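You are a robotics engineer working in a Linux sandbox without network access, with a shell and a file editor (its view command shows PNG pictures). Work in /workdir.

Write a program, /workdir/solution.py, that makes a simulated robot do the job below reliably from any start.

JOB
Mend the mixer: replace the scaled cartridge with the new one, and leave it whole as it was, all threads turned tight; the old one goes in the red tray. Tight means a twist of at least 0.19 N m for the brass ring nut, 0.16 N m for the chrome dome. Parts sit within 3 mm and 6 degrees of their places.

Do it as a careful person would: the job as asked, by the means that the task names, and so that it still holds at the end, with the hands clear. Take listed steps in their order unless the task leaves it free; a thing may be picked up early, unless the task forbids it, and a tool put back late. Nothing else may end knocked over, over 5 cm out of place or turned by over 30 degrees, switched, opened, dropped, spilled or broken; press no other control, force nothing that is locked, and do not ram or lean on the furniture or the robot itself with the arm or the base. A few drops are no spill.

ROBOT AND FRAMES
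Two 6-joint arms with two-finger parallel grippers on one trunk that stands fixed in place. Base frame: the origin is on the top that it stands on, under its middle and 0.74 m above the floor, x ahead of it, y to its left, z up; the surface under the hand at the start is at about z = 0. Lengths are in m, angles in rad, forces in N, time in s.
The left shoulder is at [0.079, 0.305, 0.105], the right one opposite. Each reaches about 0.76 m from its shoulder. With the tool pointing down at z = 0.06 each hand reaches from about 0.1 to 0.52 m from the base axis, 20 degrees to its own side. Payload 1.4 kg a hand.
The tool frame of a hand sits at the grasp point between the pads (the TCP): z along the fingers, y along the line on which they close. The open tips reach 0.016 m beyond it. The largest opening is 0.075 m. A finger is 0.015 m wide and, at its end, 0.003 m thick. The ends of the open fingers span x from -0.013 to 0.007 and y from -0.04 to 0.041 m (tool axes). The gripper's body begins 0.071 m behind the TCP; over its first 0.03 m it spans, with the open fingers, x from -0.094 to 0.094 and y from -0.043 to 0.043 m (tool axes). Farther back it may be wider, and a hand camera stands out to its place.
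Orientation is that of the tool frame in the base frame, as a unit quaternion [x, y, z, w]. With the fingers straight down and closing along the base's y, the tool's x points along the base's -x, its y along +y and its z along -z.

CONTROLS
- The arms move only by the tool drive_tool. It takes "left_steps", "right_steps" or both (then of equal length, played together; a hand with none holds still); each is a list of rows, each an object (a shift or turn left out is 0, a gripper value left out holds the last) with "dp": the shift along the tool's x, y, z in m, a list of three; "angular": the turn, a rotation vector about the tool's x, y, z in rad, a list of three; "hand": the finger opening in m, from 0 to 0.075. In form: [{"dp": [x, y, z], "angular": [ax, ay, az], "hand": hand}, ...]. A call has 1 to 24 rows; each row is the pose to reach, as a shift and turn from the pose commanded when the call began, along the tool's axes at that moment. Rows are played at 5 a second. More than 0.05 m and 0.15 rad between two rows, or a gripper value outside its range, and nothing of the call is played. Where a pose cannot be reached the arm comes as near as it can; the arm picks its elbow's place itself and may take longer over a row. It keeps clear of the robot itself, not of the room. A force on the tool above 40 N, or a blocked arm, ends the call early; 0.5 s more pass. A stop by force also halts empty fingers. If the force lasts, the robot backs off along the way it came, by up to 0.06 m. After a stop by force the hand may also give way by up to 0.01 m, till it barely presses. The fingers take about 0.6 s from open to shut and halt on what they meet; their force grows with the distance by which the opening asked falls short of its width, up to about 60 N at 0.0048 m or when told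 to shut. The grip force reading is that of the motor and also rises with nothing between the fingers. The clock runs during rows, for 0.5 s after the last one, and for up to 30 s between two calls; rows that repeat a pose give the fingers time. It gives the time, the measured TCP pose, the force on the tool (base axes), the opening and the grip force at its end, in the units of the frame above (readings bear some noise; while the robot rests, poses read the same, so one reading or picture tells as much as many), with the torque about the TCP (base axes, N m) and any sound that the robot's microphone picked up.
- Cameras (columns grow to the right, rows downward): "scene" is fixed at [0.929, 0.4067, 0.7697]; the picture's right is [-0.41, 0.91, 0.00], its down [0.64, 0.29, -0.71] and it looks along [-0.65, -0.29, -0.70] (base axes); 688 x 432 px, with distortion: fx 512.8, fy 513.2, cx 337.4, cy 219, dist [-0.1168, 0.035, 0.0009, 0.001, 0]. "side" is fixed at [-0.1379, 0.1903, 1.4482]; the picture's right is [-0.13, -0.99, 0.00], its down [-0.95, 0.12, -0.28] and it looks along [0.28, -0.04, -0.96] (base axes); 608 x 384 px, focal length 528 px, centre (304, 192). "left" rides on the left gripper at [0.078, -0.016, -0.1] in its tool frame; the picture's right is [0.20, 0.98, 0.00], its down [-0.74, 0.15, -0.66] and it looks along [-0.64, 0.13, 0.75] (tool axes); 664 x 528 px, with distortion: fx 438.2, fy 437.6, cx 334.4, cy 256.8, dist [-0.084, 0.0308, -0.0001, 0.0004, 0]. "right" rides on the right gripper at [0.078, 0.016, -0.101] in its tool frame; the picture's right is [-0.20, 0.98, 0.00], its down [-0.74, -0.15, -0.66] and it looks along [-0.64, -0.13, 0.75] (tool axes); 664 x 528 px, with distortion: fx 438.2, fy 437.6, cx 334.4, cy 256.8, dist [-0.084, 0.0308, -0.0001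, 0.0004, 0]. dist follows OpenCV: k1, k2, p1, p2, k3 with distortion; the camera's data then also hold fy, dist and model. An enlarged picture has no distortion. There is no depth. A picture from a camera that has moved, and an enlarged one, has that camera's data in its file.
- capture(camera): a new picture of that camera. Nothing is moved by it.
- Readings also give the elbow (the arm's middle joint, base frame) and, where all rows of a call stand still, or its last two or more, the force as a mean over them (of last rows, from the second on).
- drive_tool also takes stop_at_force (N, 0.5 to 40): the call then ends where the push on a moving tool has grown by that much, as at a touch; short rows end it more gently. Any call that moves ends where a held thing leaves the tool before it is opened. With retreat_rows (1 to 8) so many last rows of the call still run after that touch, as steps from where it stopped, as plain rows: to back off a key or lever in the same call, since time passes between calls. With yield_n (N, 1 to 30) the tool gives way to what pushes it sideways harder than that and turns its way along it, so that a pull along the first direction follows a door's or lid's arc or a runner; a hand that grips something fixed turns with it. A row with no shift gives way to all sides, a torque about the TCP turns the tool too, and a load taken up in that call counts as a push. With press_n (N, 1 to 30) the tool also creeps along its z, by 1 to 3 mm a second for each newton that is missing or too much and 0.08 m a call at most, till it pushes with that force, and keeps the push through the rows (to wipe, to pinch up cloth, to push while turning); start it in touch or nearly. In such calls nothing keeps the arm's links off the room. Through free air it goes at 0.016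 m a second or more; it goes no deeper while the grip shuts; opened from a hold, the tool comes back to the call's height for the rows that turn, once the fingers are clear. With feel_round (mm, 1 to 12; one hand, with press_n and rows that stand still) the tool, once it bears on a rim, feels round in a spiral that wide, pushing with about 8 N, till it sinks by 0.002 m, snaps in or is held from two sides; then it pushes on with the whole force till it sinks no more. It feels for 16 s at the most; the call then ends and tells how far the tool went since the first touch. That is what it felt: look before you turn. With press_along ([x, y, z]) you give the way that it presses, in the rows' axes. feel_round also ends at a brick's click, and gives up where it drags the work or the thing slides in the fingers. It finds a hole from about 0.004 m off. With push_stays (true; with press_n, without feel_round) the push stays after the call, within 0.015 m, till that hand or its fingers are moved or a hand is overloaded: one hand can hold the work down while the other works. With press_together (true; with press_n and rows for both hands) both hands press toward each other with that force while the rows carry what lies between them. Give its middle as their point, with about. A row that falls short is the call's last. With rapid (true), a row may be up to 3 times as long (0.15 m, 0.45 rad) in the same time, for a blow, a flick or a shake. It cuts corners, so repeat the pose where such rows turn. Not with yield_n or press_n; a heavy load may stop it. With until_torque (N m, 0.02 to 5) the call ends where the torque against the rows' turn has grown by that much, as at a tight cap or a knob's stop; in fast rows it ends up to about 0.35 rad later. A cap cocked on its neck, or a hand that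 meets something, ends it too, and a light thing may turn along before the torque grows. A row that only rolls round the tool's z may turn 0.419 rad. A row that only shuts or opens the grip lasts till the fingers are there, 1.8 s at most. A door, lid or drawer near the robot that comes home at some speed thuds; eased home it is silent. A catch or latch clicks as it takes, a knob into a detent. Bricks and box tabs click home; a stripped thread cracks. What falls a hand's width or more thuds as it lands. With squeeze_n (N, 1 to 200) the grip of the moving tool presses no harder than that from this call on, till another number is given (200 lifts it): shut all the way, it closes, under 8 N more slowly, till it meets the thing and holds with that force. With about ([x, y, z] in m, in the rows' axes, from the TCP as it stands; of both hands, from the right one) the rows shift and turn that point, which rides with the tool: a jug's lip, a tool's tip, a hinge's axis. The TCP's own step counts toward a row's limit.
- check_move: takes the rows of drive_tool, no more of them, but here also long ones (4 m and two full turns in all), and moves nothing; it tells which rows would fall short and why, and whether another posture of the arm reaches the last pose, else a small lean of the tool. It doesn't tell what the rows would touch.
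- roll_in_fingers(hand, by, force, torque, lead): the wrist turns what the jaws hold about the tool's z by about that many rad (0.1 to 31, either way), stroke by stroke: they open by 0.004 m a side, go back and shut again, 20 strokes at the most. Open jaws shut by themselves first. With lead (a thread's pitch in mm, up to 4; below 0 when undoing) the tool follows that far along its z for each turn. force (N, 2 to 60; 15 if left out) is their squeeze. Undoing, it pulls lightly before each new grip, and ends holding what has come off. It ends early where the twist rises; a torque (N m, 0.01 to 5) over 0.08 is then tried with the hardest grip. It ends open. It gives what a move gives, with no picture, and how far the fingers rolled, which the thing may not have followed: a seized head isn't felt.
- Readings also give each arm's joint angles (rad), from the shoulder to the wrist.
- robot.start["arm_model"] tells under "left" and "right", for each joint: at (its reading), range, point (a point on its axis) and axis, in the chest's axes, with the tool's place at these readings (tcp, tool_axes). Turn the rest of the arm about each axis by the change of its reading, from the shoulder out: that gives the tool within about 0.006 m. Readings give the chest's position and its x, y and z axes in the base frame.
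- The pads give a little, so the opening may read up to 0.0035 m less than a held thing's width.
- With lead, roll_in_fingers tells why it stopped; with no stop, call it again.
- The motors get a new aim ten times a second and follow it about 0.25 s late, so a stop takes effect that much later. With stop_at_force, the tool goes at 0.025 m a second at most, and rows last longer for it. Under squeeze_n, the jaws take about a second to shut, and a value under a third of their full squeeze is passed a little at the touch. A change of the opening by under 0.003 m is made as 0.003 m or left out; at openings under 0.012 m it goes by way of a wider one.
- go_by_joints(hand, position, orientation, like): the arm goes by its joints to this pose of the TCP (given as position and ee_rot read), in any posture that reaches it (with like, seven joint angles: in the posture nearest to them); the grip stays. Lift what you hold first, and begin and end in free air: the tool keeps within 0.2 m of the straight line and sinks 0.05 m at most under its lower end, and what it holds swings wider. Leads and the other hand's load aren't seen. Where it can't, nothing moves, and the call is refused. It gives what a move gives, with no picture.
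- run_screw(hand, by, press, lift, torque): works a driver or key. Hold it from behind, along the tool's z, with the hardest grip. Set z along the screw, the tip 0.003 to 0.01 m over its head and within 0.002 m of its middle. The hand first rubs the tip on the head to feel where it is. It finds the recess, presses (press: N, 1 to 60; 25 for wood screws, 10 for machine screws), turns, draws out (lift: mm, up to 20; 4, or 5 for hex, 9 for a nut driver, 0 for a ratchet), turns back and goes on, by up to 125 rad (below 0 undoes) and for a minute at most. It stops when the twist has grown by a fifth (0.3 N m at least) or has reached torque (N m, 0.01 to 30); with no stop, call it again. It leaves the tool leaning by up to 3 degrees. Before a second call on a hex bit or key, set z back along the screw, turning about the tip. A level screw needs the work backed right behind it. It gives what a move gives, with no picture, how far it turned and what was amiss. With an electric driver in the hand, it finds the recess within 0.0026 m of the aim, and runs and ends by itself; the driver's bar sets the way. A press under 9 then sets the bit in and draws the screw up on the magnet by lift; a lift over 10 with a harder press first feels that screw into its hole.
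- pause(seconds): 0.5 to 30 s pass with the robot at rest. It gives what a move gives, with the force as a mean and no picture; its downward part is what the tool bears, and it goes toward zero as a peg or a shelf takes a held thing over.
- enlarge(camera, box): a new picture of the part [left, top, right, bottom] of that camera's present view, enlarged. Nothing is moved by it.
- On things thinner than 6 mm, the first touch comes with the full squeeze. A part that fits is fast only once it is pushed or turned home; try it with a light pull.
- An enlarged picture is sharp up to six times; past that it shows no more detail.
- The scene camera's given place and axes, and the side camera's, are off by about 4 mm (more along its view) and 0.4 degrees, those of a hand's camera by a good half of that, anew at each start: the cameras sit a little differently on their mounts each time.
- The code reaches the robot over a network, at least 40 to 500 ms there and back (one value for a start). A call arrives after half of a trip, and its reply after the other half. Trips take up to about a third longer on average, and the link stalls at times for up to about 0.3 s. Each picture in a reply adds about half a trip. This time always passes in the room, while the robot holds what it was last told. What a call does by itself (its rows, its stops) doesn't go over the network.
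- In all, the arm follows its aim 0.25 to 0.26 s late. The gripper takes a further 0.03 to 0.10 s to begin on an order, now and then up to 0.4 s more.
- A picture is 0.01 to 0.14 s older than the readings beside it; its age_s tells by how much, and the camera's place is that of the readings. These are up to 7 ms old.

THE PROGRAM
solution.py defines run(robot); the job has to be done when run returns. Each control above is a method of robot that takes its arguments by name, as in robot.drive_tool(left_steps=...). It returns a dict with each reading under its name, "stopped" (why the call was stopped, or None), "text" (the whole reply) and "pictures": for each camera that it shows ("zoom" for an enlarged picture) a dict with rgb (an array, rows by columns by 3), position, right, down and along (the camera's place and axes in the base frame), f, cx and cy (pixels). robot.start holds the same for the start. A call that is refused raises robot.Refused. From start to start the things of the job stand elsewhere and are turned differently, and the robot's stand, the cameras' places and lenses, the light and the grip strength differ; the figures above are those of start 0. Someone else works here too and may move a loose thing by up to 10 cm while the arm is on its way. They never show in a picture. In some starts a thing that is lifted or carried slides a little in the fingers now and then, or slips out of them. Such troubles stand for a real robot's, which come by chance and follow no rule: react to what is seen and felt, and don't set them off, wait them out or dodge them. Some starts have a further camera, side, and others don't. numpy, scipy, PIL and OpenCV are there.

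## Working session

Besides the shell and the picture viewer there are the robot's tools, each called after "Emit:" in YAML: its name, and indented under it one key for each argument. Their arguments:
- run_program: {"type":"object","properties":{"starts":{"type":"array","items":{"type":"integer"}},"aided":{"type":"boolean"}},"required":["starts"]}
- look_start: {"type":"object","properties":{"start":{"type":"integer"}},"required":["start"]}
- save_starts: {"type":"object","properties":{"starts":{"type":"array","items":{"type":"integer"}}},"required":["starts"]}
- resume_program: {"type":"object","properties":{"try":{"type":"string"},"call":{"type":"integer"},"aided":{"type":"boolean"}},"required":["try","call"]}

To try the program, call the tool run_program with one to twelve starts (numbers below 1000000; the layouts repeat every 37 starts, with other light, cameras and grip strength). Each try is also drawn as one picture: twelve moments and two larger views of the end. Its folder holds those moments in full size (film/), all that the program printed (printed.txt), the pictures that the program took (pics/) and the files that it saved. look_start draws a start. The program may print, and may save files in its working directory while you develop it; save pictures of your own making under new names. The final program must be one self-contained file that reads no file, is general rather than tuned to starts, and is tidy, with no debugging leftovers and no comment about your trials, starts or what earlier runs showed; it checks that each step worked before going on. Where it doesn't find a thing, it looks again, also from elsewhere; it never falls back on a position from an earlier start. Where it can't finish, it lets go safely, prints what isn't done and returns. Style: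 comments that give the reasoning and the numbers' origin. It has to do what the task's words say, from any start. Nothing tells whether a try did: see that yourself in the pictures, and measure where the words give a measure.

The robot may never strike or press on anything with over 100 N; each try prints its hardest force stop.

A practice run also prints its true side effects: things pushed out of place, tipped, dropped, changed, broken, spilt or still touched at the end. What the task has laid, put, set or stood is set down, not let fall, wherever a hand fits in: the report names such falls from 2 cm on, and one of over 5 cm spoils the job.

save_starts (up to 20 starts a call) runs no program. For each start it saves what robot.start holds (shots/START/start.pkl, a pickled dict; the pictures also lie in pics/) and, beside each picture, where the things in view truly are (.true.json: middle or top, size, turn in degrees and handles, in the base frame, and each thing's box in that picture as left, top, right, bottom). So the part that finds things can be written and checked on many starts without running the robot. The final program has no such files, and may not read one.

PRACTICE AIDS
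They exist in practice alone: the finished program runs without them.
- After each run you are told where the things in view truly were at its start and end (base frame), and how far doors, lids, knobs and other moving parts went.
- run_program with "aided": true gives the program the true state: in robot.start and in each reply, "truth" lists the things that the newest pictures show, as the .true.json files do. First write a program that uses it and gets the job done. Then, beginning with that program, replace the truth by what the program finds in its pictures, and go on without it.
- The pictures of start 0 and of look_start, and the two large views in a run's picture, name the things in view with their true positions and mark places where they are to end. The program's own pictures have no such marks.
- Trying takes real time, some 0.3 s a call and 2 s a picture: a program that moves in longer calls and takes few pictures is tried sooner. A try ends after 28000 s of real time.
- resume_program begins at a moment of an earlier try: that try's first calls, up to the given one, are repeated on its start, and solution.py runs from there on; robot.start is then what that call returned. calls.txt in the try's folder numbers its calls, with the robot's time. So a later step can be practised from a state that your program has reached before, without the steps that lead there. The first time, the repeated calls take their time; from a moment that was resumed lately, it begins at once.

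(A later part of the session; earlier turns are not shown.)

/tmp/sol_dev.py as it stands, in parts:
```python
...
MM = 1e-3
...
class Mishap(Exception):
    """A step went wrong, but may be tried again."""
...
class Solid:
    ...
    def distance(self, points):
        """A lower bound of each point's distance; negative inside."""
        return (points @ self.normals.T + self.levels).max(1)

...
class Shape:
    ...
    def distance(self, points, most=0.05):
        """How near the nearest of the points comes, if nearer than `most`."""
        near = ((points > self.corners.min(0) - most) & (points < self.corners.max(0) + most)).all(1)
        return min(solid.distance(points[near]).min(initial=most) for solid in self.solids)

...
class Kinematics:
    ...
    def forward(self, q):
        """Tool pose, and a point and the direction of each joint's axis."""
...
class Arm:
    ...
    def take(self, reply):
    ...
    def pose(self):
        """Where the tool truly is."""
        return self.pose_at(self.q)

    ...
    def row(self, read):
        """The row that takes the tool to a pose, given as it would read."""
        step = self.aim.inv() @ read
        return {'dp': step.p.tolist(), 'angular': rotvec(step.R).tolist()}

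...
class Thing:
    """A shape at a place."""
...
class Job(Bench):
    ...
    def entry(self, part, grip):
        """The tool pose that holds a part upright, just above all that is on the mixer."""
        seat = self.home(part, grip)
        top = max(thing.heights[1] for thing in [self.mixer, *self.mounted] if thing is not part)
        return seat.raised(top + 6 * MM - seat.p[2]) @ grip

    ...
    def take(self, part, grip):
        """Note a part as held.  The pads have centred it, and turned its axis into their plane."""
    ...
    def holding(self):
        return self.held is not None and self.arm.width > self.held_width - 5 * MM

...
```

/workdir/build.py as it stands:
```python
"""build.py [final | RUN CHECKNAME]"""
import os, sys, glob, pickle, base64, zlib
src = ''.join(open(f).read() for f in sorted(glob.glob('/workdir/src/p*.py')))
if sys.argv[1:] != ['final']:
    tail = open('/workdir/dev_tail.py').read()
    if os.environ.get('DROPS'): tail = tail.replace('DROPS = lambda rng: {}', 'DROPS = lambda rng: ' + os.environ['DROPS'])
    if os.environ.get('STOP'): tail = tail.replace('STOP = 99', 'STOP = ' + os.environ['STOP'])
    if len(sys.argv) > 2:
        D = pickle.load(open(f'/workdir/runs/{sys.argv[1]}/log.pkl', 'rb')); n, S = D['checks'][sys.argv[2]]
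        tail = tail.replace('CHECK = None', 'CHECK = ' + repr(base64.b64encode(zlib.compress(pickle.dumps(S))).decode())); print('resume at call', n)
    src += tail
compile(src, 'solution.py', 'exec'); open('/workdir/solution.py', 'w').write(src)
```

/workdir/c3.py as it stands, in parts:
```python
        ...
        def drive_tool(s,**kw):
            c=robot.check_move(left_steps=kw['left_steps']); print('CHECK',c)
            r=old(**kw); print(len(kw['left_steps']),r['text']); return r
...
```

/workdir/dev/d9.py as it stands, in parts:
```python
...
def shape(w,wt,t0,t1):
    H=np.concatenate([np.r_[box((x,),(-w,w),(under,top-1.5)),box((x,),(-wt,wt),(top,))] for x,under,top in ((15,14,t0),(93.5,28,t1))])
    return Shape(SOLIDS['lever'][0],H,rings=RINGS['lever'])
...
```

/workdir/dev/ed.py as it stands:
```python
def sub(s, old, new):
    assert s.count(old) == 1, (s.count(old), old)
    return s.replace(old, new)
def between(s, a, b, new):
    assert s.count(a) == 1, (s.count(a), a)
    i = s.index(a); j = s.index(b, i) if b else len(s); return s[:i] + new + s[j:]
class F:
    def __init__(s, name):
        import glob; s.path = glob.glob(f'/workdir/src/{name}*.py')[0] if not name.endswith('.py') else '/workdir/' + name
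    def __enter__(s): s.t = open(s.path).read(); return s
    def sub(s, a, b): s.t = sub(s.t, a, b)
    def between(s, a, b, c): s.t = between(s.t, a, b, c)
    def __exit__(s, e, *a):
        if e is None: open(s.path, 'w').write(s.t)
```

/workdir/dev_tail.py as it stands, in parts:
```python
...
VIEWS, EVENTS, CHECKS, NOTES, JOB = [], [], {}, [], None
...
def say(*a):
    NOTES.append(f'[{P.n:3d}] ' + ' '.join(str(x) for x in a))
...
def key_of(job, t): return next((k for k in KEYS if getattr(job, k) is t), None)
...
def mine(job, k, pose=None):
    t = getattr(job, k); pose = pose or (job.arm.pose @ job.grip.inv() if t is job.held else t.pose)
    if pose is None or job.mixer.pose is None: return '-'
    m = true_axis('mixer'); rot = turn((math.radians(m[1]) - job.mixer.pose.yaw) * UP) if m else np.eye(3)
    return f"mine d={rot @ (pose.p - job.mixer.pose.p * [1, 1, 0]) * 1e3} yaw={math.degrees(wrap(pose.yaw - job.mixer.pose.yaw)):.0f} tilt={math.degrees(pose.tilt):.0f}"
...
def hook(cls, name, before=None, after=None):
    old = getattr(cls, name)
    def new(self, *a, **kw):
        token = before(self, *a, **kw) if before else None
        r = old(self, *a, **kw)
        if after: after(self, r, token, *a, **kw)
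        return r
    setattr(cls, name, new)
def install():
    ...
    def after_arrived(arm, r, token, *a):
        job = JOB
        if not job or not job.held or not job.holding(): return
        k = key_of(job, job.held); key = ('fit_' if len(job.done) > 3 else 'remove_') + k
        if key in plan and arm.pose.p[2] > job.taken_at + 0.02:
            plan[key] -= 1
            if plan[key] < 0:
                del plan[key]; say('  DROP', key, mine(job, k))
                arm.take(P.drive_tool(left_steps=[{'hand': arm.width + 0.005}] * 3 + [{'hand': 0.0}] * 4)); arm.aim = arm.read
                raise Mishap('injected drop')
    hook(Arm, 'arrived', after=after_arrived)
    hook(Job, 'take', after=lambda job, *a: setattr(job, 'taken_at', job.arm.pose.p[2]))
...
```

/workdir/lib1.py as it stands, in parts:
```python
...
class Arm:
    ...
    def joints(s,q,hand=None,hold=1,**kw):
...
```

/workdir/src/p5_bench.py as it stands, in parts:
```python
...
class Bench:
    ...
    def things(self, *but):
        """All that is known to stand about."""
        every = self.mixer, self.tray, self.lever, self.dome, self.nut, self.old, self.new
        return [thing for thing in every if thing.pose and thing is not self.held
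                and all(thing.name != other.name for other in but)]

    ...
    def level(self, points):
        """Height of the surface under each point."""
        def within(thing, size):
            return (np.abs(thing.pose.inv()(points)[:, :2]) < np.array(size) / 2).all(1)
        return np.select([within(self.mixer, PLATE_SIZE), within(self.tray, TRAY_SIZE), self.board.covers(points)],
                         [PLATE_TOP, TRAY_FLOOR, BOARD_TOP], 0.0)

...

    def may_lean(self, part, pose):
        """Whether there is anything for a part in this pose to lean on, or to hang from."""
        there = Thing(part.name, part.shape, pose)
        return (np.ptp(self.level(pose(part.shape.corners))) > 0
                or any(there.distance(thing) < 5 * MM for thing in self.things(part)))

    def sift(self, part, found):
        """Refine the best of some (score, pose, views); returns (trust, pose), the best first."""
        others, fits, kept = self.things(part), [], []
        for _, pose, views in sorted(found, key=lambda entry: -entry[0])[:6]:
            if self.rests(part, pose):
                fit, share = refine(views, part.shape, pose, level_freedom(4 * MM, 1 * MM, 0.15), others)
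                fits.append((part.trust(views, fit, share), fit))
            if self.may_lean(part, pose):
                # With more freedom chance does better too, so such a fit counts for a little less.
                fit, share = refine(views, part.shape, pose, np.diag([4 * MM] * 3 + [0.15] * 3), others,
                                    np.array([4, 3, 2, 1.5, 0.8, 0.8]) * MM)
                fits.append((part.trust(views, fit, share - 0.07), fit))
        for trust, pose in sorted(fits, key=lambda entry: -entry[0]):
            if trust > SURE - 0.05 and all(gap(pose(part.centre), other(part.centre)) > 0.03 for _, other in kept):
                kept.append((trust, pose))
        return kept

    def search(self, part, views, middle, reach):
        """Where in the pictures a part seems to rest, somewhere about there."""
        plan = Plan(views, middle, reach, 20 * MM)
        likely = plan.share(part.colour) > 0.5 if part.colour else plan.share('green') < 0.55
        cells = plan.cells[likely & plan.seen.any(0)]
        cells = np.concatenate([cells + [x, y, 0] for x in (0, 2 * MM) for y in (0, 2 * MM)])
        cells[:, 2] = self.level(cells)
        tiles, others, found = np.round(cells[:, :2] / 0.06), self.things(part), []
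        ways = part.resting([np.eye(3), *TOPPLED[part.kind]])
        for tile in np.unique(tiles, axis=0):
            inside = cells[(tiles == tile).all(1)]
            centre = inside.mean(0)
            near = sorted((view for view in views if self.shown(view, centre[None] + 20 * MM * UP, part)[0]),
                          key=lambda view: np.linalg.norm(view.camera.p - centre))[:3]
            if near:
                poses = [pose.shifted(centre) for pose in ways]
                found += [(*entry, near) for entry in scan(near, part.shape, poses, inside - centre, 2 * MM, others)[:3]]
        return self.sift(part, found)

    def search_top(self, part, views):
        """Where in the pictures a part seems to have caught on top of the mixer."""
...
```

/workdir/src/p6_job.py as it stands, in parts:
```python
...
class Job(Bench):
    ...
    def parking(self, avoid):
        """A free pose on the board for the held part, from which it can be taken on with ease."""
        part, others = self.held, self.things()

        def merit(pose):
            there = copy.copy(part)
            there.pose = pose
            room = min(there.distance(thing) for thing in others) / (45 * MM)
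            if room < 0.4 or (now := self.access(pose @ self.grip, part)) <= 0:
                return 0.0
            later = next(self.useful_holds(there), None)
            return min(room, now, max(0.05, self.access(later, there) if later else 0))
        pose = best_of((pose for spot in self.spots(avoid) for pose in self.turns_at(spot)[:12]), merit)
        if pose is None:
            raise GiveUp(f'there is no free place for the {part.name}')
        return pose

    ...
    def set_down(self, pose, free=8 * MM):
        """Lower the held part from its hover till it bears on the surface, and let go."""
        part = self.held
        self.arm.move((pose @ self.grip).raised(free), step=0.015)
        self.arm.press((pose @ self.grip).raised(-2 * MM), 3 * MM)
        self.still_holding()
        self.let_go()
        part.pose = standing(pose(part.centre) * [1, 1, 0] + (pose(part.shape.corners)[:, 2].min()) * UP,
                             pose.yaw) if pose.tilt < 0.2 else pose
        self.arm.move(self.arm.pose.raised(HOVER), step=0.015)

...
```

Emit:
run_program:
  starts: [100,101,102,103,104,105,106,107]
  aided: true

```text
start 100: the simulator could not run this start; take another

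start 101: the program ran to its end; ended at 299 s after 154 calls; force stops 0; side effects: none; picture: runs/034_start101/film.png
truly, at the start (base frame, m): new cartridge middle [0.237, 0.296, 0.047], turned -59.0 degrees; chrome dome middle [0.335, 0.195, 0.126], turned -180.0 degrees; tap lever middle [0.299, 0.195, 0.152], turned -180.0 degrees; scrap top [0.36, 0.345, 0.014], turned -90.0 degrees; red tray middle [0.36, 0.345, 0.023], turned -90.0 degrees; basin mixer middle [0.317, 0.195, 0.064], turned -180.0 degrees; basin mixer leaflet middle [0.566, -0.267, 0.133], turned -90.0 degrees; tap board middle [0.32, 0.12, 0.005], turned -90.0 degrees; yellow t-shirt middle [0.49, 0.532, 0.022], its own corners (two of the hem, then the upper outer ends) [[0.513, 0.481, 0.003], [0.484, 0.536, 0.002], [0.552, 0.564, 0.001], [0.375, 0.488, 0.002]], the middle of its top edge [0.455, 0.577, 0.002], 22% lying open
truly, at the end (base frame, m): new cartridge middle [0.237, 0.296, 0.047], turned -59.0 degrees; brass ring nut middle [0.335, 0.195, 0.121], turned -174.0 degrees; chrome dome middle [0.32, 0.062, 0.018], turned 26.0 degrees; tap lever middle [0.199, 0.082, 0.026], turned 150.0 degrees; scaled cartridge middle [0.335, 0.194, 0.113], turned -180.0 degrees; scrap top [0.36, 0.345, 0.014], turned -90.0 degrees; tap board middle [0.32, 0.12, 0.005], turned -90.0 degrees; basin mixer middle [0.317, 0.195, 0.064], turned -180.0 degrees; basin mixer leaflet middle [0.566, -0.267, 0.133], turned -90.0 degrees; red tray middle [0.36, 0.345, 0.023], turned -90.0 degrees
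Trying again: injected drop.
Trying again: injected drop.
EXC GiveUp('stop') [151]   press from mine d=[ -16.6 -132.3   18.4] yaw=-30 tilt=0 | true dome d=[ -16. -132.   17.] yaw=-154 tilt=2 -> short 2.3 lag 2.3 F=8.8 w=45.8 tr
calls 154 views 34 real 402 cpu 54

start 102: the program ran to its end; ended at 382 s after 176 calls; force stops 0; side effects: none; picture: runs/034_start102/film.png
truly, at the start (base frame, m): new cartridge middle [0.236, 0.478, 0.047], turned 165.0 degrees; chrome dome middle [0.382, 0.247, 0.126], turned 161.0 degrees; tap lever middle [0.348, 0.259, 0.152], turned 161.0 degrees; scrap top [0.36, 0.445, 0.014], turned -90.0 degrees; red tray middle [0.36, 0.445, 0.023], turned -90.0 degrees; basin mixer middle [0.365, 0.253, 0.064], turned 161.0 degrees; tap board middle [0.32, 0.22, 0.005], turned -90.0 degrees; basin mixer leaflet middle [0.61, -0.114, 0.133], turned -90.0 degrees; yellow t-shirt middle [0.49, 0.632, 0.022], its own corners (two of the hem, then the upper outer ends) [[0.513, 0.581, 0.003], [0.484, 0.636, 0.002], [0.552, 0.664, 0.001], [0.375, 0.588, 0.002]], the middle of its top edge [0.455, 0.677, 0.002], 22% lying open; iron middle [0.741, -0.52, 0.196], turned -90.0 degrees
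truly, at the end (base frame, m): new cartridge middle [0.236, 0.478, 0.047], turned 165.0 degrees; chrome dome middle [0.232, 0.047, 0.018], turned -110.0 degrees; tap lever middle [0.258, 0.153, 0.026], turned 150.0 degrees; scrap top [0.36, 0.445, 0.014], turned -90.0 degrees; tap board middle [0.32, 0.22, 0.005], turned -90.0 degrees; basin mixer middle [0.365, 0.253, 0.064], turned 161.0 degrees; basin mixer leaflet middle [0.61, -0.114, 0.133], turned -90.0 degrees; iron middle [0.741, -0.52, 0.196], turned -90.0 degrees; red tray middle [0.36, 0.445, 0.023], turned -90.0 degrees
truly, parts that move: iron heat dial turns from 0 (shut) to 270 (open) degrees: 0 at the start, 0 to 0 on the way, 0 at the end
Trying again: injected drop.
Trying again: a move ended early: stopped in row 5 (left hand): the held thing left the tool; the commanded pose is now the measured one.
Trying again: injected drop.
EXC GiveUp('stop') [173]   press from mine d=[-153.2 -199.    17.3] yaw=-102 tilt=0 | true dome d=[-150.  -201.1   13. ] yaw=90 tilt=1 -> short 4.0 lag 4.0 F=16.5 w=45.6
calls 176 views 38 real 503 cpu 74

start 103: the program ran to its end; ended at 307 s after 151 calls; force stops 0; side effects: none; picture: runs/034_start103/film.png
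truly, at the start (base frame, m): new cartridge middle [0.204, 0.352, 0.047], turned -84.0 degrees; chrome dome middle [0.335, 0.195, 0.126], turned -180.0 degrees; tap lever middle [0.299, 0.195, 0.152], turned -180.0 degrees; scrap top [0.36, 0.345, 0.014], turned -90.0 degrees; red tray middle [0.36, 0.345, 0.023], turned -90.0 degrees; basin mixer middle [0.317, 0.195, 0.064], turned -180.0 degrees; tap board middle [0.32, 0.12, 0.005], turned -90.0 degrees; basin mixer leaflet middle [0.59, -0.128, 0.133], turned -93.0 degrees; yellow t-shirt middle [0.49, 0.532, 0.022], its own corners (two of the hem, then the upper outer ends) [[0.513, 0.481, 0.003], [0.484, 0.536, 0.002], [0.552, 0.564, 0.001], [0.375, 0.488, 0.002]], the middle of its top edge [0.455, 0.577, 0.002], 22% lying open
truly, at the end (base frame, m): new cartridge middle [0.204, 0.352, 0.047], turned -84.0 degrees; brass ring nut middle [0.335, 0.195, 0.121], turned -180.0 degrees; chrome dome middle [0.32, 0.061, 0.018], turned -24.0 degrees; tap lever middle [0.196, 0.074, 0.026], turned 165.0 degrees; scaled cartridge middle [0.335, 0.194, 0.113], turned -180.0 degrees; scrap top [0.36, 0.345, 0.014], turned -90.0 degrees; tap board middle [0.32, 0.12, 0.005], turned -90.0 degrees; basin mixer middle [0.317, 0.195, 0.064], turned -180.0 degrees; basin mixer leaflet middle [0.59, -0.128, 0.133], turned -93.0 degrees; red tray middle [0.36, 0.345, 0.023], turned -90.0 degrees
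Trying again: injected drop.
Trying again: injected drop.
EXC GiveUp('stop') [148]   press from mine d=[ -17.2 -132.9   16.9] yaw=-30 tilt=0 | true dome d=[ -15. -134.   15.] yaw=156 tilt=1 -> short 2.3 lag 2.4 F=5.3 w=45.4 tru
calls 151 views 34 real 420 cpu 56

start 104: the program ran to its end; ended at 276 s after 150 calls; force stops 0; side effects: none; picture: runs/034_start104/film.png
truly, at the start (base frame, m): new cartridge middle [0.14, 0.385, 0.016], turned 87.0 degrees; chrome dome middle [0.382, 0.247, 0.126], turned 161.0 degrees; tap lever middle [0.348, 0.259, 0.152], turned 161.0 degrees; scrap top [0.36, 0.445, 0.014], turned -90.0 degrees; red tray middle [0.36, 0.445, 0.023], turned -90.0 degrees; basin mixer middle [0.365, 0.253, 0.064], turned 161.0 degrees; tap board middle [0.32, 0.22, 0.005], turned -90.0 degrees; basin mixer leaflet middle [0.596, -0.061, 0.133], turned -91.0 degrees; yellow t-shirt middle [0.49, 0.632, 0.022], its own corners (two of the hem, then the upper outer ends) [[0.513, 0.581, 0.003], [0.484, 0.636, 0.002], [0.552, 0.664, 0.001], [0.375, 0.588, 0.002]], the middle of its top edge [0.455, 0.677, 0.002], 22% lying open
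truly, at the end (base frame, m): new cartridge middle [0.14, 0.385, 0.016], turned 87.0 degrees; brass ring nut middle [0.382, 0.247, 0.121], turned 161.0 degrees; chrome dome middle [0.233, 0.048, 0.018], turned -35.0 degrees; tap lever middle [0.254, 0.134, 0.026], turned -180.0 degrees; scaled cartridge middle [0.382, 0.246, 0.113], turned 162.0 degrees; scrap top [0.36, 0.445, 0.014], turned -90.0 degrees; tap board middle [0.32, 0.22, 0.005], turned -90.0 degrees; basin mixer middle [0.365, 0.253, 0.064], turned 161.0 degrees; basin mixer leaflet middle [0.596, -0.061, 0.133], turned -91.0 degrees; iron middle [0.741, -0.52, 0.196], turned -90.0 degrees; red tray middle [0.36, 0.445, 0.023], turned -90.0 degrees
truly, parts that move: iron heat dial turns from 0 (shut) to 270 (open) degrees: 0 at the start, 0 to 0 on the way, 0 at the end
Trying again: injected drop.
Trying again: injected drop.
EXC GiveUp('stop') [147]   press from mine d=[-151.2 -196.5   19.1] yaw=-26 tilt=0 | true dome d=[-149.  -199.1   17. ] yaw=165 tilt=1 -> short 3.1 lag 3.1 F=14.6 w=45.3
calls 150 views 34 real 384 cpu 55

start 105: the program ran to its end; ended at 314 s after 155 calls; force stops 0; side effects: none; picture: runs/034_start105/film.png
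truly, at the start (base frame, m): new cartridge middle [0.231, 0.39, 0.047], turned 131.0 degrees; chrome dome middle [0.335, 0.195, 0.126], turned -180.0 degrees; tap lever middle [0.299, 0.195, 0.152], turned -180.0 degrees; scrap top [0.36, 0.345, 0.014], turned -90.0 degrees; red tray middle [0.36, 0.345, 0.023], turned -90.0 degrees; basin mixer middle [0.317, 0.195, 0.064], turned -180.0 degrees; basin mixer leaflet middle [0.577, -0.25, 0.133], turned -88.0 degrees; tap board middle [0.32, 0.12, 0.005], turned -90.0 degrees; yellow t-shirt middle [0.49, 0.532, 0.022], its own corners (two of the hem, then the upper outer ends) [[0.513, 0.481, 0.003], [0.484, 0.536, 0.002], [0.552, 0.564, 0.001], [0.375, 0.488, 0.002]], the middle of its top edge [0.455, 0.577, 0.002], 22% lying open
truly, at the end (base frame, m): new cartridge middle [0.231, 0.39, 0.047], turned 131.0 degrees; chrome dome middle [0.32, 0.063, 0.018], turned -32.0 degrees; tap lever middle [0.199, 0.082, 0.026], turned 151.0 degrees; tap board middle [0.32, 0.12, 0.005], turned -90.0 degrees; basin mixer middle [0.318, 0.195, 0.064], turned 180.0 degrees; basin mixer leaflet middle [0.577, -0.25, 0.133], turned -88.0 degrees; red tray middle [0.36, 0.345, 0.023], turned -90.0 degrees
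Trying again: injected drop.
Trying again: injected drop.
EXC GiveUp('stop') [152]   press from mine d=[ -16.6 -131.3   16.4] yaw=-30 tilt=0 | true dome d=[ -16. -133.   16.] yaw=148 tilt=2 -> short 2.2 lag 2.2 F=6.4 w=45.8 tru
calls 155 views 35 real 399 cpu 51

start 106: the program ran to its end; ended at 298 s after 156 calls; force stops 0; side effects: none; picture: runs/034_start106/film.png
truly, at the start (base frame, m): new cartridge middle [0.237, 0.298, 0.047], turned -31.0 degrees; chrome dome middle [0.335, 0.195, 0.126], turned -180.0 degrees; tap lever middle [0.299, 0.195, 0.152], turned -180.0 degrees; scrap top [0.27, 0.422, 0.014], turned 82.0 degrees; basin mixer middle [0.317, 0.195, 0.064], turned -180.0 degrees; basin mixer leaflet middle [0.573, -0.201, 0.133], turned -88.0 degrees; red tray middle [0.27, 0.423, 0.022], turned 82.0 degrees; tap board middle [0.32, 0.12, 0.005], turned -90.0 degrees; yellow t-shirt middle [0.49, 0.532, 0.022], its own corners (two of the hem, then the upper outer ends) [[0.513, 0.481, 0.003], [0.484, 0.536, 0.002], [0.552, 0.564, 0.001], [0.375, 0.488, 0.002]], the middle of its top edge [0.455, 0.577, 0.002], 22% lying open
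truly, at the end (base frame, m): new cartridge middle [0.237, 0.298, 0.047], turned -31.0 degrees; brass ring nut middle [0.335, 0.195, 0.121], turned -180.0 degrees; chrome dome middle [0.379, 0.352, 0.018], turned 49.0 degrees; tap lever middle [0.196, 0.076, 0.026], turned 164.0 degrees; scaled cartridge middle [0.335, 0.194, 0.113], turned -180.0 degrees; scrap top [0.27, 0.422, 0.014], turned 82.0 degrees; red tray middle [0.27, 0.423, 0.022], turned 82.0 degrees; basin mixer middle [0.317, 0.195, 0.064], turned -180.0 degrees; basin mixer leaflet middle [0.573, -0.201, 0.133], turned -88.0 degrees; yellow t-shirt middle [0.49, 0.532, 0.022], its own corners (two of the hem, then the upper outer ends) [[0.513, 0.481, 0.003], [0.484, 0.536, 0.002], [0.552, 0.564, 0.001], [0.375, 0.488, 0.002]], the middle of its top edge [0.455, 0.577, 0.002], 22% lying open; tap board middle [0.32, 0.12, 0.005], turned -90.0 degrees
Trying again: injected drop.
Trying again: injected drop.
EXC GiveUp('stop') [153]   press from mine d=[ 42.1 158.1  17.9] yaw=45 tilt=0 | true dome d=[ 44. 157.  15.] yaw=-130 tilt=2 -> short 2.8 lag 2.7 F=12.2 w=45.6 true dom
calls 156 views 34 real 394 cpu 55

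start 107: the program ran to its end; ended at 290 s after 152 calls; force stops 0; side effects: none; picture: runs/034_start107/film.png
truly, at the start (base frame, m): new cartridge middle [0.246, 0.363, 0.047], turned 26.0 degrees; chrome dome middle [0.335, 0.195, 0.126], turned -180.0 degrees; tap lever middle [0.299, 0.195, 0.152], turned -180.0 degrees; scrap top [0.353, 0.323, 0.014], turned 178.0 degrees; red tray middle [0.353, 0.323, 0.023], turned 178.0 degrees; basin mixer middle [0.317, 0.195, 0.064], turned -180.0 degrees; basin mixer leaflet middle [0.578, -0.178, 0.133], turned -90.0 degrees; tap board middle [0.32, 0.12, 0.005], turned -90.0 degrees; yellow t-shirt middle [0.49, 0.532, 0.022], its own corners (two of the hem, then the upper outer ends) [[0.513, 0.481, 0.003], [0.484, 0.536, 0.002], [0.552, 0.564, 0.001], [0.375, 0.488, 0.002]], the middle of its top edge [0.455, 0.577, 0.002], 22% lying open
truly, at the end (base frame, m): new cartridge middle [0.246, 0.363, 0.047], turned 26.0 degrees; brass ring nut middle [0.335, 0.195, 0.121], turned -180.0 degrees; chrome dome middle [0.319, 0.064, 0.018], turned -25.0 degrees; tap lever middle [0.199, 0.083, 0.026], turned 150.0 degrees; scaled cartridge middle [0.335, 0.194, 0.113], turned -180.0 degrees; scrap top [0.353, 0.323, 0.014], turned 178.0 degrees; tap board middle [0.32, 0.12, 0.005], turned -90.0 degrees; basin mixer middle [0.317, 0.195, 0.064], turned -180.0 degrees; basin mixer leaflet middle [0.578, -0.178, 0.133], turned -90.0 degrees; red tray middle [0.353, 0.323, 0.023], turned 178.0 degrees
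Trying again: injected drop.
Trying again: injected drop.
EXC GiveUp('stop') [149]   press from mine d=[ -13.3 -132.    18.1] yaw=-29 tilt=0 | true dome d=[ -15. -132.   17.] yaw=155 tilt=2 -> short 2.4 lag 2.4 F=6.1 w=45.5 tru
calls 152 views 34 real 376 cpu 48
```

```bash
cd /workdir && for s in 101 102 103 104 105 106 107; do echo "--- $s"; grep -E "RECOVER|search.* (lever|dome)|e[0-9]+ measure (lever|dome)|closed.*lever|!" runs/034_start$s/notes.txt | grep -v "heard: pop" | sed 's/ mine d=/ /g; s/injected drop//; s/ \[\] / /' | cut -c1-230; done
```

```text
--- 101
[ 44]   closed w=44.0 true lever d=[ -0.   0. 136.] yaw=0 tilt=0
[ 47]   RECOVER  w=0.0 z=184 true lever d=[ -0.   0. 137.] yaw=0 tilt=0
[ 58]   e2 search lever v19 2 0.43 [88.1 41.  10.1] yaw=88 tilt=0 ; 0.38 [-59.1  37.1  46.7] yaw=91 tilt=88 | true lever d=[ -0.   0. 137.] yaw=0 tilt=0
[ 67]   e3 search_top lever v22 1 0.52 [ -2.4  -1.  137.3] yaw=1 tilt=1 | true lever d=[ -0.   0. 137.] yaw=0 tilt=0
[ 71]   e4 measure lever v23 True [0.62] [ -1.1   0.3 136.1] yaw=0 tilt=1 | true lever d=[ -0.   0. 137.] yaw=0 tilt=0
[ 76]   closed w=44.0 true lever d=[ -0.   0. 137.] yaw=0 tilt=0
[114]   RECOVER  w=0.0 z=176 true dome d=[  0.   0. 120.] yaw=-123 tilt=0
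[125]   e8 search dome v28 2 0.52 [-71.2  37.1  46.3] yaw=-152 tilt=92 ; 0.39 [42.5 43.8 45.7] yaw=90 tilt=90 | true dome d=[  0.   0. 120.] yaw=-123 tilt=0
[134]   e9 search_top dome v31 1 0.46 [ -2.1   0.7 119.8] yaw=1 tilt=11 | true dome d=[  0.   0. 120.] yaw=-123 tilt=0
[138]   e10 measure dome v32 True [0.53] [ -2.4  -0.5 120.1] yaw=0 tilt=6 | true dome d=[  0.   0. 120.] yaw=-123 tilt=0
--- 102
[ 43]   closed w=44.0 true lever d=[  0.    0.1 136. ] yaw=0 tilt=0
[ 46]   RECOVER  w=0.0 z=188 true lever d=[ -0.8   0.7 137. ] yaw=1 tilt=0
[ 55]   e2 search lever v19 1 0.40 [97.3 34.4 26.6] yaw=78 tilt=177 | true lever d=[ -0.8   0.7 137. ] yaw=1 tilt=0
[ 65]   e3 search_top lever v22 1 0.54 [ -1.2   0.4 137. ] yaw=1 tilt=1 | true lever d=[ -0.8   0.7 137. ] yaw=1 tilt=0
[ 69]   e4 measure lever v23 True [0.8] [ -1.3   0.6 138. ] yaw=1 tilt=0 | true lever d=[ -0.8   0.7 137. ] yaw=1 tilt=0
[ 75]   closed w=44.0 true lever d=[ -0.8   0.7 137. ] yaw=1 tilt=0
[ 77]    ! stopped in row 5 (left hand): the held thing left the tool; the commanded pose is now the measured one
[ 77]   RECOVER a move ended early: stopped in row 5 (left hand): the held thing left the tool; the commanded pose is now the measured one w=0.0 z=192 true lever d=[  39.1 -116.7   10. ] yaw=-39 tilt=0
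[ 87]   e5 search lever v26 1 0.67 [  38.2 -116.1   10. ] yaw=-41 tilt=0 | true lever d=[  39.1 -116.7   10. ] yaw=-39 tilt=0
[ 91]   e6 measure lever v27 True [0.7] [  38.  -118.    10.4] yaw=-40 tilt=0 | true lever d=[  39.1 -116.7   10. ] yaw=-39 tilt=0
[ 97]   closed w=44.0 true lever d=[  37.5 -117.    10. ] yaw=-40 tilt=0
[136]   RECOVER  w=0.0 z=178 true dome d=[ -0.   -0.1 120. ] yaw=-170 tilt=0
[146]   e10 search dome v32 3 0.53 [23.   0.2 46.7] yaw=109 tilt=90 ; 0.41 [-48.  -17.5  39.2] yaw=19 tilt=180 | true dome d=[ -0.   -0.1 120. ] yaw=-170 tilt=0
[156]   e11 search_top dome v35 1 0.46 [ -1.3  -1.7 121.5] yaw=-2 tilt=5 | true dome d=[ -0.   -0.1 120. ] yaw=-170 tilt=0
[160]   e12 measure dome v36 True [0.62] [ -2.    0.3 121.2] yaw=-2 tilt=6 | true dome d=[ -0.   -0.1 120. ] yaw=-170 tilt=0
--- 103
[ 43]   closed w=44.0 true lever d=[ -0.   0. 136.] yaw=0 tilt=0
[ 46]   RECOVER  w=0.0 z=187 true lever d=[ -0.   -0.4 137. ] yaw=1 tilt=0
[ 55]   e2 search lever v19 1 0.41 [ 62.8 110.8  13.7] yaw=-87 tilt=0 | true lever d=[ -0.   -0.4 137. ] yaw=1 tilt=0
[ 65]   e3 search_top lever v22 1 0.64 [  0.6   1.  137.4] yaw=1 tilt=1 | true lever d=[ -0.   -0.4 137. ] yaw=1 tilt=0
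[ 69]   e4 measure lever v23 True [0.73] [  0.6   0.1 136.9] yaw=1 tilt=1 | true lever d=[ -0.   -0.4 137. ] yaw=1 tilt=0
[ 73]   closed w=44.0 true lever d=[ -0.  -1. 137.] yaw=0 tilt=0
[111]   RECOVER  w=0.0 z=176 true dome d=[  0.   0. 120.] yaw=-174 tilt=0
[121]   e8 search dome v28 1 0.38 [-71.8 -42.7  34.3] yaw=175 tilt=94 | true dome d=[  0.   0. 120.] yaw=-174 tilt=0
[131]   e9 search_top dome v31 1 0.50 [ -0.9  -0.6 121.1] yaw=-0 tilt=1 | true dome d=[  0.   0. 120.] yaw=-174 tilt=0
[135]   e10 measure dome v32 True [0.53] [ -1.5  -0.4 123.1] yaw=-0 tilt=0 | true dome d=[  0.   0. 120.] yaw=-174 tilt=0
--- 104
[ 44]   closed w=44.0 true lever d=[  0.    0.1 136. ] yaw=0 tilt=0
[ 47]   RECOVER  w=0.0 z=186 true lever d=[ -0.1   0.2 137. ] yaw=5 tilt=0
[ 56]   e2 search lever v19 2 0.43 [-76.3 -23.3  44.9] yaw=-175 tilt=87 ; 0.40 [-46.5 -32.7  45.2] yaw=-174 tilt=90 | true lever d=[ -0.1   0.2 137. ] yaw=5 tilt=0
[ 65]   e3 search_top lever v22 1 0.55 [ -1.2  -0.3 136.8] yaw=5 tilt=1 | true lever d=[ -0.1   0.2 137. ] yaw=5 tilt=0
[ 69]   e4 measure lever v23 True [0.73] [ -1.6   0.  138. ] yaw=5 tilt=1 | true lever d=[ -0.1   0.2 137. ] yaw=5 tilt=0
[ 72]   closed w=44.0 true lever d=[ -0.1   0.2 137. ] yaw=5 tilt=0
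[111]   RECOVER  w=0.0 z=179 true dome d=[ -0.   -0.1 120. ] yaw=-172 tilt=0
[121]   e8 search dome v28 3 0.46 [-49.4 -18.2  39.4] yaw=19 tilt=172 ; 0.45 [-66.1   1.9  45.8] yaw=-98 tilt=90 | true dome d=[ -0.   -0.1 120. ] yaw=-172 tilt=0
[130]   e9 search_top dome v31 1 0.50 [ -0.    1.  120.9] yaw=0 tilt=1 | true dome d=[ -0.   -0.1 120. ] yaw=-172 tilt=0
[134]   e10 measure dome v32 True [0.57] [ -0.7   1.6 121.7] yaw=0 tilt=1 | true dome d=[ -0.   -0.1 120. ] yaw=-172 tilt=0
--- 105
[ 43]   closed w=43.9 true lever d=[ -0.   0. 136.] yaw=0 tilt=0
[ 46]   RECOVER  w=0.0 z=187 true lever d=[ -0.    0.3 137. ] yaw=2 tilt=0
[ 55]   e2 search lever v19 5 0.52 [83.  59.9 26.2] yaw=-87 tilt=9 ; 0.45 [48.  70.7  8.6] yaw=-1 tilt=10 | true lever d=[ -0.    0.3 137. ] yaw=2 tilt=0
[ 64]   e3 search_top lever v22 1 0.57 [  1.   -0.3 135.5] yaw=2 tilt=2 | true lever d=[ -0.    0.3 137. ] yaw=2 tilt=0
[ 68]   e4 measure lever v23 True [0.71] [  0.7  -0.4 135.6] yaw=1 tilt=0 | true lever d=[ -0.    0.3 137. ] yaw=2 tilt=0
[ 72]   closed w=43.9 true lever d=[ -0.    0.3 137. ] yaw=2 tilt=0
[111]   RECOVER  w=0.0 z=176 true dome d=[  4.   0. 117.] yaw=177 tilt=18
[121]   e8 search dome v28 2 0.52 [52.4 20.1 45.7] yaw=30 tilt=90 ; 0.39 [-102.7   37.8   33. ] yaw=-9 tilt=90 | true dome d=[  4.   0. 117.] yaw=177 tilt=18
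[130]   e9 search_top dome v31 1 0.44 [  3.5  -0.6 124.9] yaw=-3 tilt=16 | true dome d=[  4.   0. 117.] yaw=177 tilt=18
[134]   e10 measure dome v32 False [0.34] [52.4 20.1 45.7] yaw=30 tilt=90 | true dome d=[  4.   0. 117.] yaw=177 tilt=18
[139]   e11 measure dome v33 True [0.49] [  2.1  -0.4 126.4] yaw=-3 tilt=18 | true dome d=[  4.   0. 117.] yaw=177 tilt=18
--- 106
[ 44]   closed w=44.1 true lever d=[ -0.   0. 136.] yaw=0 tilt=0
[ 47]   RECOVER  w=0.0 z=187 true lever d=[ -0.   0. 137.] yaw=0 tilt=0
[ 57]   e2 search lever v19 2 0.44 [ 0.4  3.5 45.1] yaw=-15 tilt=90 ; 0.43 [ 15.1 -49.4  49.3] yaw=0 tilt=177 | true lever d=[ -0.   0. 137.] yaw=0 tilt=0
[ 66]   e3 search_top lever v22 1 0.58 [  0.7  -0.1 136.9] yaw=1 tilt=1 | true lever d=[ -0.   0. 137.] yaw=0 tilt=0
[ 70]   e4 measure lever v23 True [0.81] [  0.6  -0.7 136.4] yaw=-0 tilt=1 | true lever d=[ -0.   0. 137.] yaw=0 tilt=0
[ 75]   closed w=44.1 true lever d=[ -0.   0. 137.] yaw=0 tilt=0
[114]   RECOVER  w=0.0 z=177 true dome d=[  0.   0. 120.] yaw=-175 tilt=0
[126]   e8 search dome v28 2 0.42 [ 39.  -61.3  45.7] yaw=-88 tilt=90 ; 0.38 [-18.8 -11.6  45.9] yaw=-68 tilt=90 | true dome d=[  0.   0. 120.] yaw=-175 tilt=0
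[135]   e9 search_top dome v31 1 0.49 [ -2.   -0.1 120.9] yaw=0 tilt=5 | true dome d=[  0.   0. 120.] yaw=-175 tilt=0
[139]   e10 measure dome v32 True [0.67] [ -1.9  -0.1 121.8] yaw=0 tilt=2 | true dome d=[  0.   0. 120.] yaw=-175 tilt=0
--- 107
[ 45]   closed w=44.1 true lever d=[ -0.   0. 136.] yaw=0 tilt=0
[ 48]   RECOVER  w=0.0 z=189 true lever d=[ -0.    0.4 137. ] yaw=-1 tilt=0
[ 57]   e2 search lever v19 3 0.45 [69.6 63.9  9. ] yaw=-89 tilt=6 ; 0.40 [39.7 68.4  9.5] yaw=0 tilt=0 | true lever d=[ -0.    0.4 137. ] yaw=-1 tilt=0
[ 66]   e3 search_top lever v22 1 0.55 [ -0.   -0.9 136.4] yaw=1 tilt=1 | true lever d=[ -0.    0.4 137. ] yaw=-1 tilt=0
[ 70]   e4 measure lever v23 True [0.65] [  0.2   0.  136.1] yaw=0 tilt=1 | true lever d=[ -0.    0.4 137. ] yaw=-1 tilt=0
[ 73]   closed w=44.1 true lever d=[ -0.   1. 137.] yaw=0 tilt=0
[112]   RECOVER  w=0.0 z=176 true dome d=[  0.   0. 120.] yaw=-175 tilt=0
[123]   e8 search dome v28 2 0.49 [-71.1  36.7  45.5] yaw=-180 tilt=90 ; 0.44 [36.2 91.6 36.9] yaw=89 tilt=90 | true dome d=[  0.   0. 120.] yaw=-175 tilt=0
[132]   e9 search_top dome v31 1 0.51 [ -1.5   1.  119.8] yaw=2 tilt=9 | true dome d=[  0.   0. 120.] yaw=-175 tilt=0
[136]   e10 measure dome v32 True [0.51] [ -2.5   1.2 120.3] yaw=1 tilt=9 | true dome d=[  0.   0. 120.] yaw=-175 tilt=0
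```

```bash
cd /workdir/dev && cat > e33.py <<'E'
from ed import *
with F('p5') as f:
    f.sub("""        return self.sift(part, found)

    def search_top""", """        return self.sift(part, [entry for entry in found if self.room_for(part, entry[1]) > -4 * MM])

    def search_top""")
    f.between("    def may_lean(", "    def sift(", '''    def room_for(self, part, pose):
        """How far a part in this pose would be from all other things."""
        return min(Thing(part.name, part.shape, pose).distance(thing) for thing in self.things(part))

''')
    f.sub("if self.may_lean(part, pose):", "if np.ptp(self.level(pose(part.shape.corners))) > 0 or self.room_for(part, pose) < 5 * MM:")
    f.sub("# With more freedom chance does better too, so such a fit counts for a little less.", "# It may lean on something.  With more freedom chance does better, so this counts less.")
with F('p6') as f:
    f.sub("room = min(there.distance(thing) for thing in others) / (45 * MM)", "room = self.room_for(part, pose) / (45 * MM)")
    f.sub("        part, others = self.held, self.things()\n", "        part = self.held\n")
with F('dev_tail.py') as f:
    f.sub("""        if key in plan and arm.pose.p[2] > job.taken_at + 0.02:
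            plan[key] -= 1
            if plan[key] < 0:
                del plan[key]; say('  DROP', key, mine(job, k))
                arm.take(P.drive_tool(left_steps=[{'hand': arm.width + 0.005}] * 3 + [{'hand': 0.0}] * 4)); arm.aim = arm.read
                raise Mishap('injected drop')
""", """        if plan.get(key) == 0 and arm.pose.p[2] > job.taken_at + 0.02:
            del plan[key]; say('  DROP', key, mine(job, k))
            arm.take(P.drive_tool(left_steps=[{'hand': arm.width + 0.005}] * 3 + [{'hand': 0.0}] * 4)); arm.aim = arm.read
            raise Mishap('injected drop')
    def before_play(arm, joints, **kw):
        job = JOB
        if not job or not job.held or not job.holding() or sys._getframe(3).f_code.co_name != 'swing': return
        k = key_of(job, job.held); key = ('fit_' if len(job.done) > 3 else 'remove_') + k
        if plan.get(key) and len(joints) > 4:
            n = int(plan.pop(key) * (min(len(joints), 20) - 3)); say('  DROP', key, n, len(joints))
            rows = [arm.row(arm.kin.forward(q)[0]) for q in joints[:n + 4]]; rows[n]['hand'] = arm.width + 0.005
            arm.take(P.drive_tool(left_steps=rows + [dict(rows[-1], hand=0.0)] * 4)); arm.aim = arm.read
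            raise Mishap('injected drop')
    hook(Arm, 'play', before_play)
""")
E
python e33.py; cd ..; DROPS="{k: rng.uniform(0.1, 1) for k in ('remove_lever', 'remove_dome', 'remove_nut', 'remove_old')}" STOP=4 python build.py
```

```text
(no output)
```

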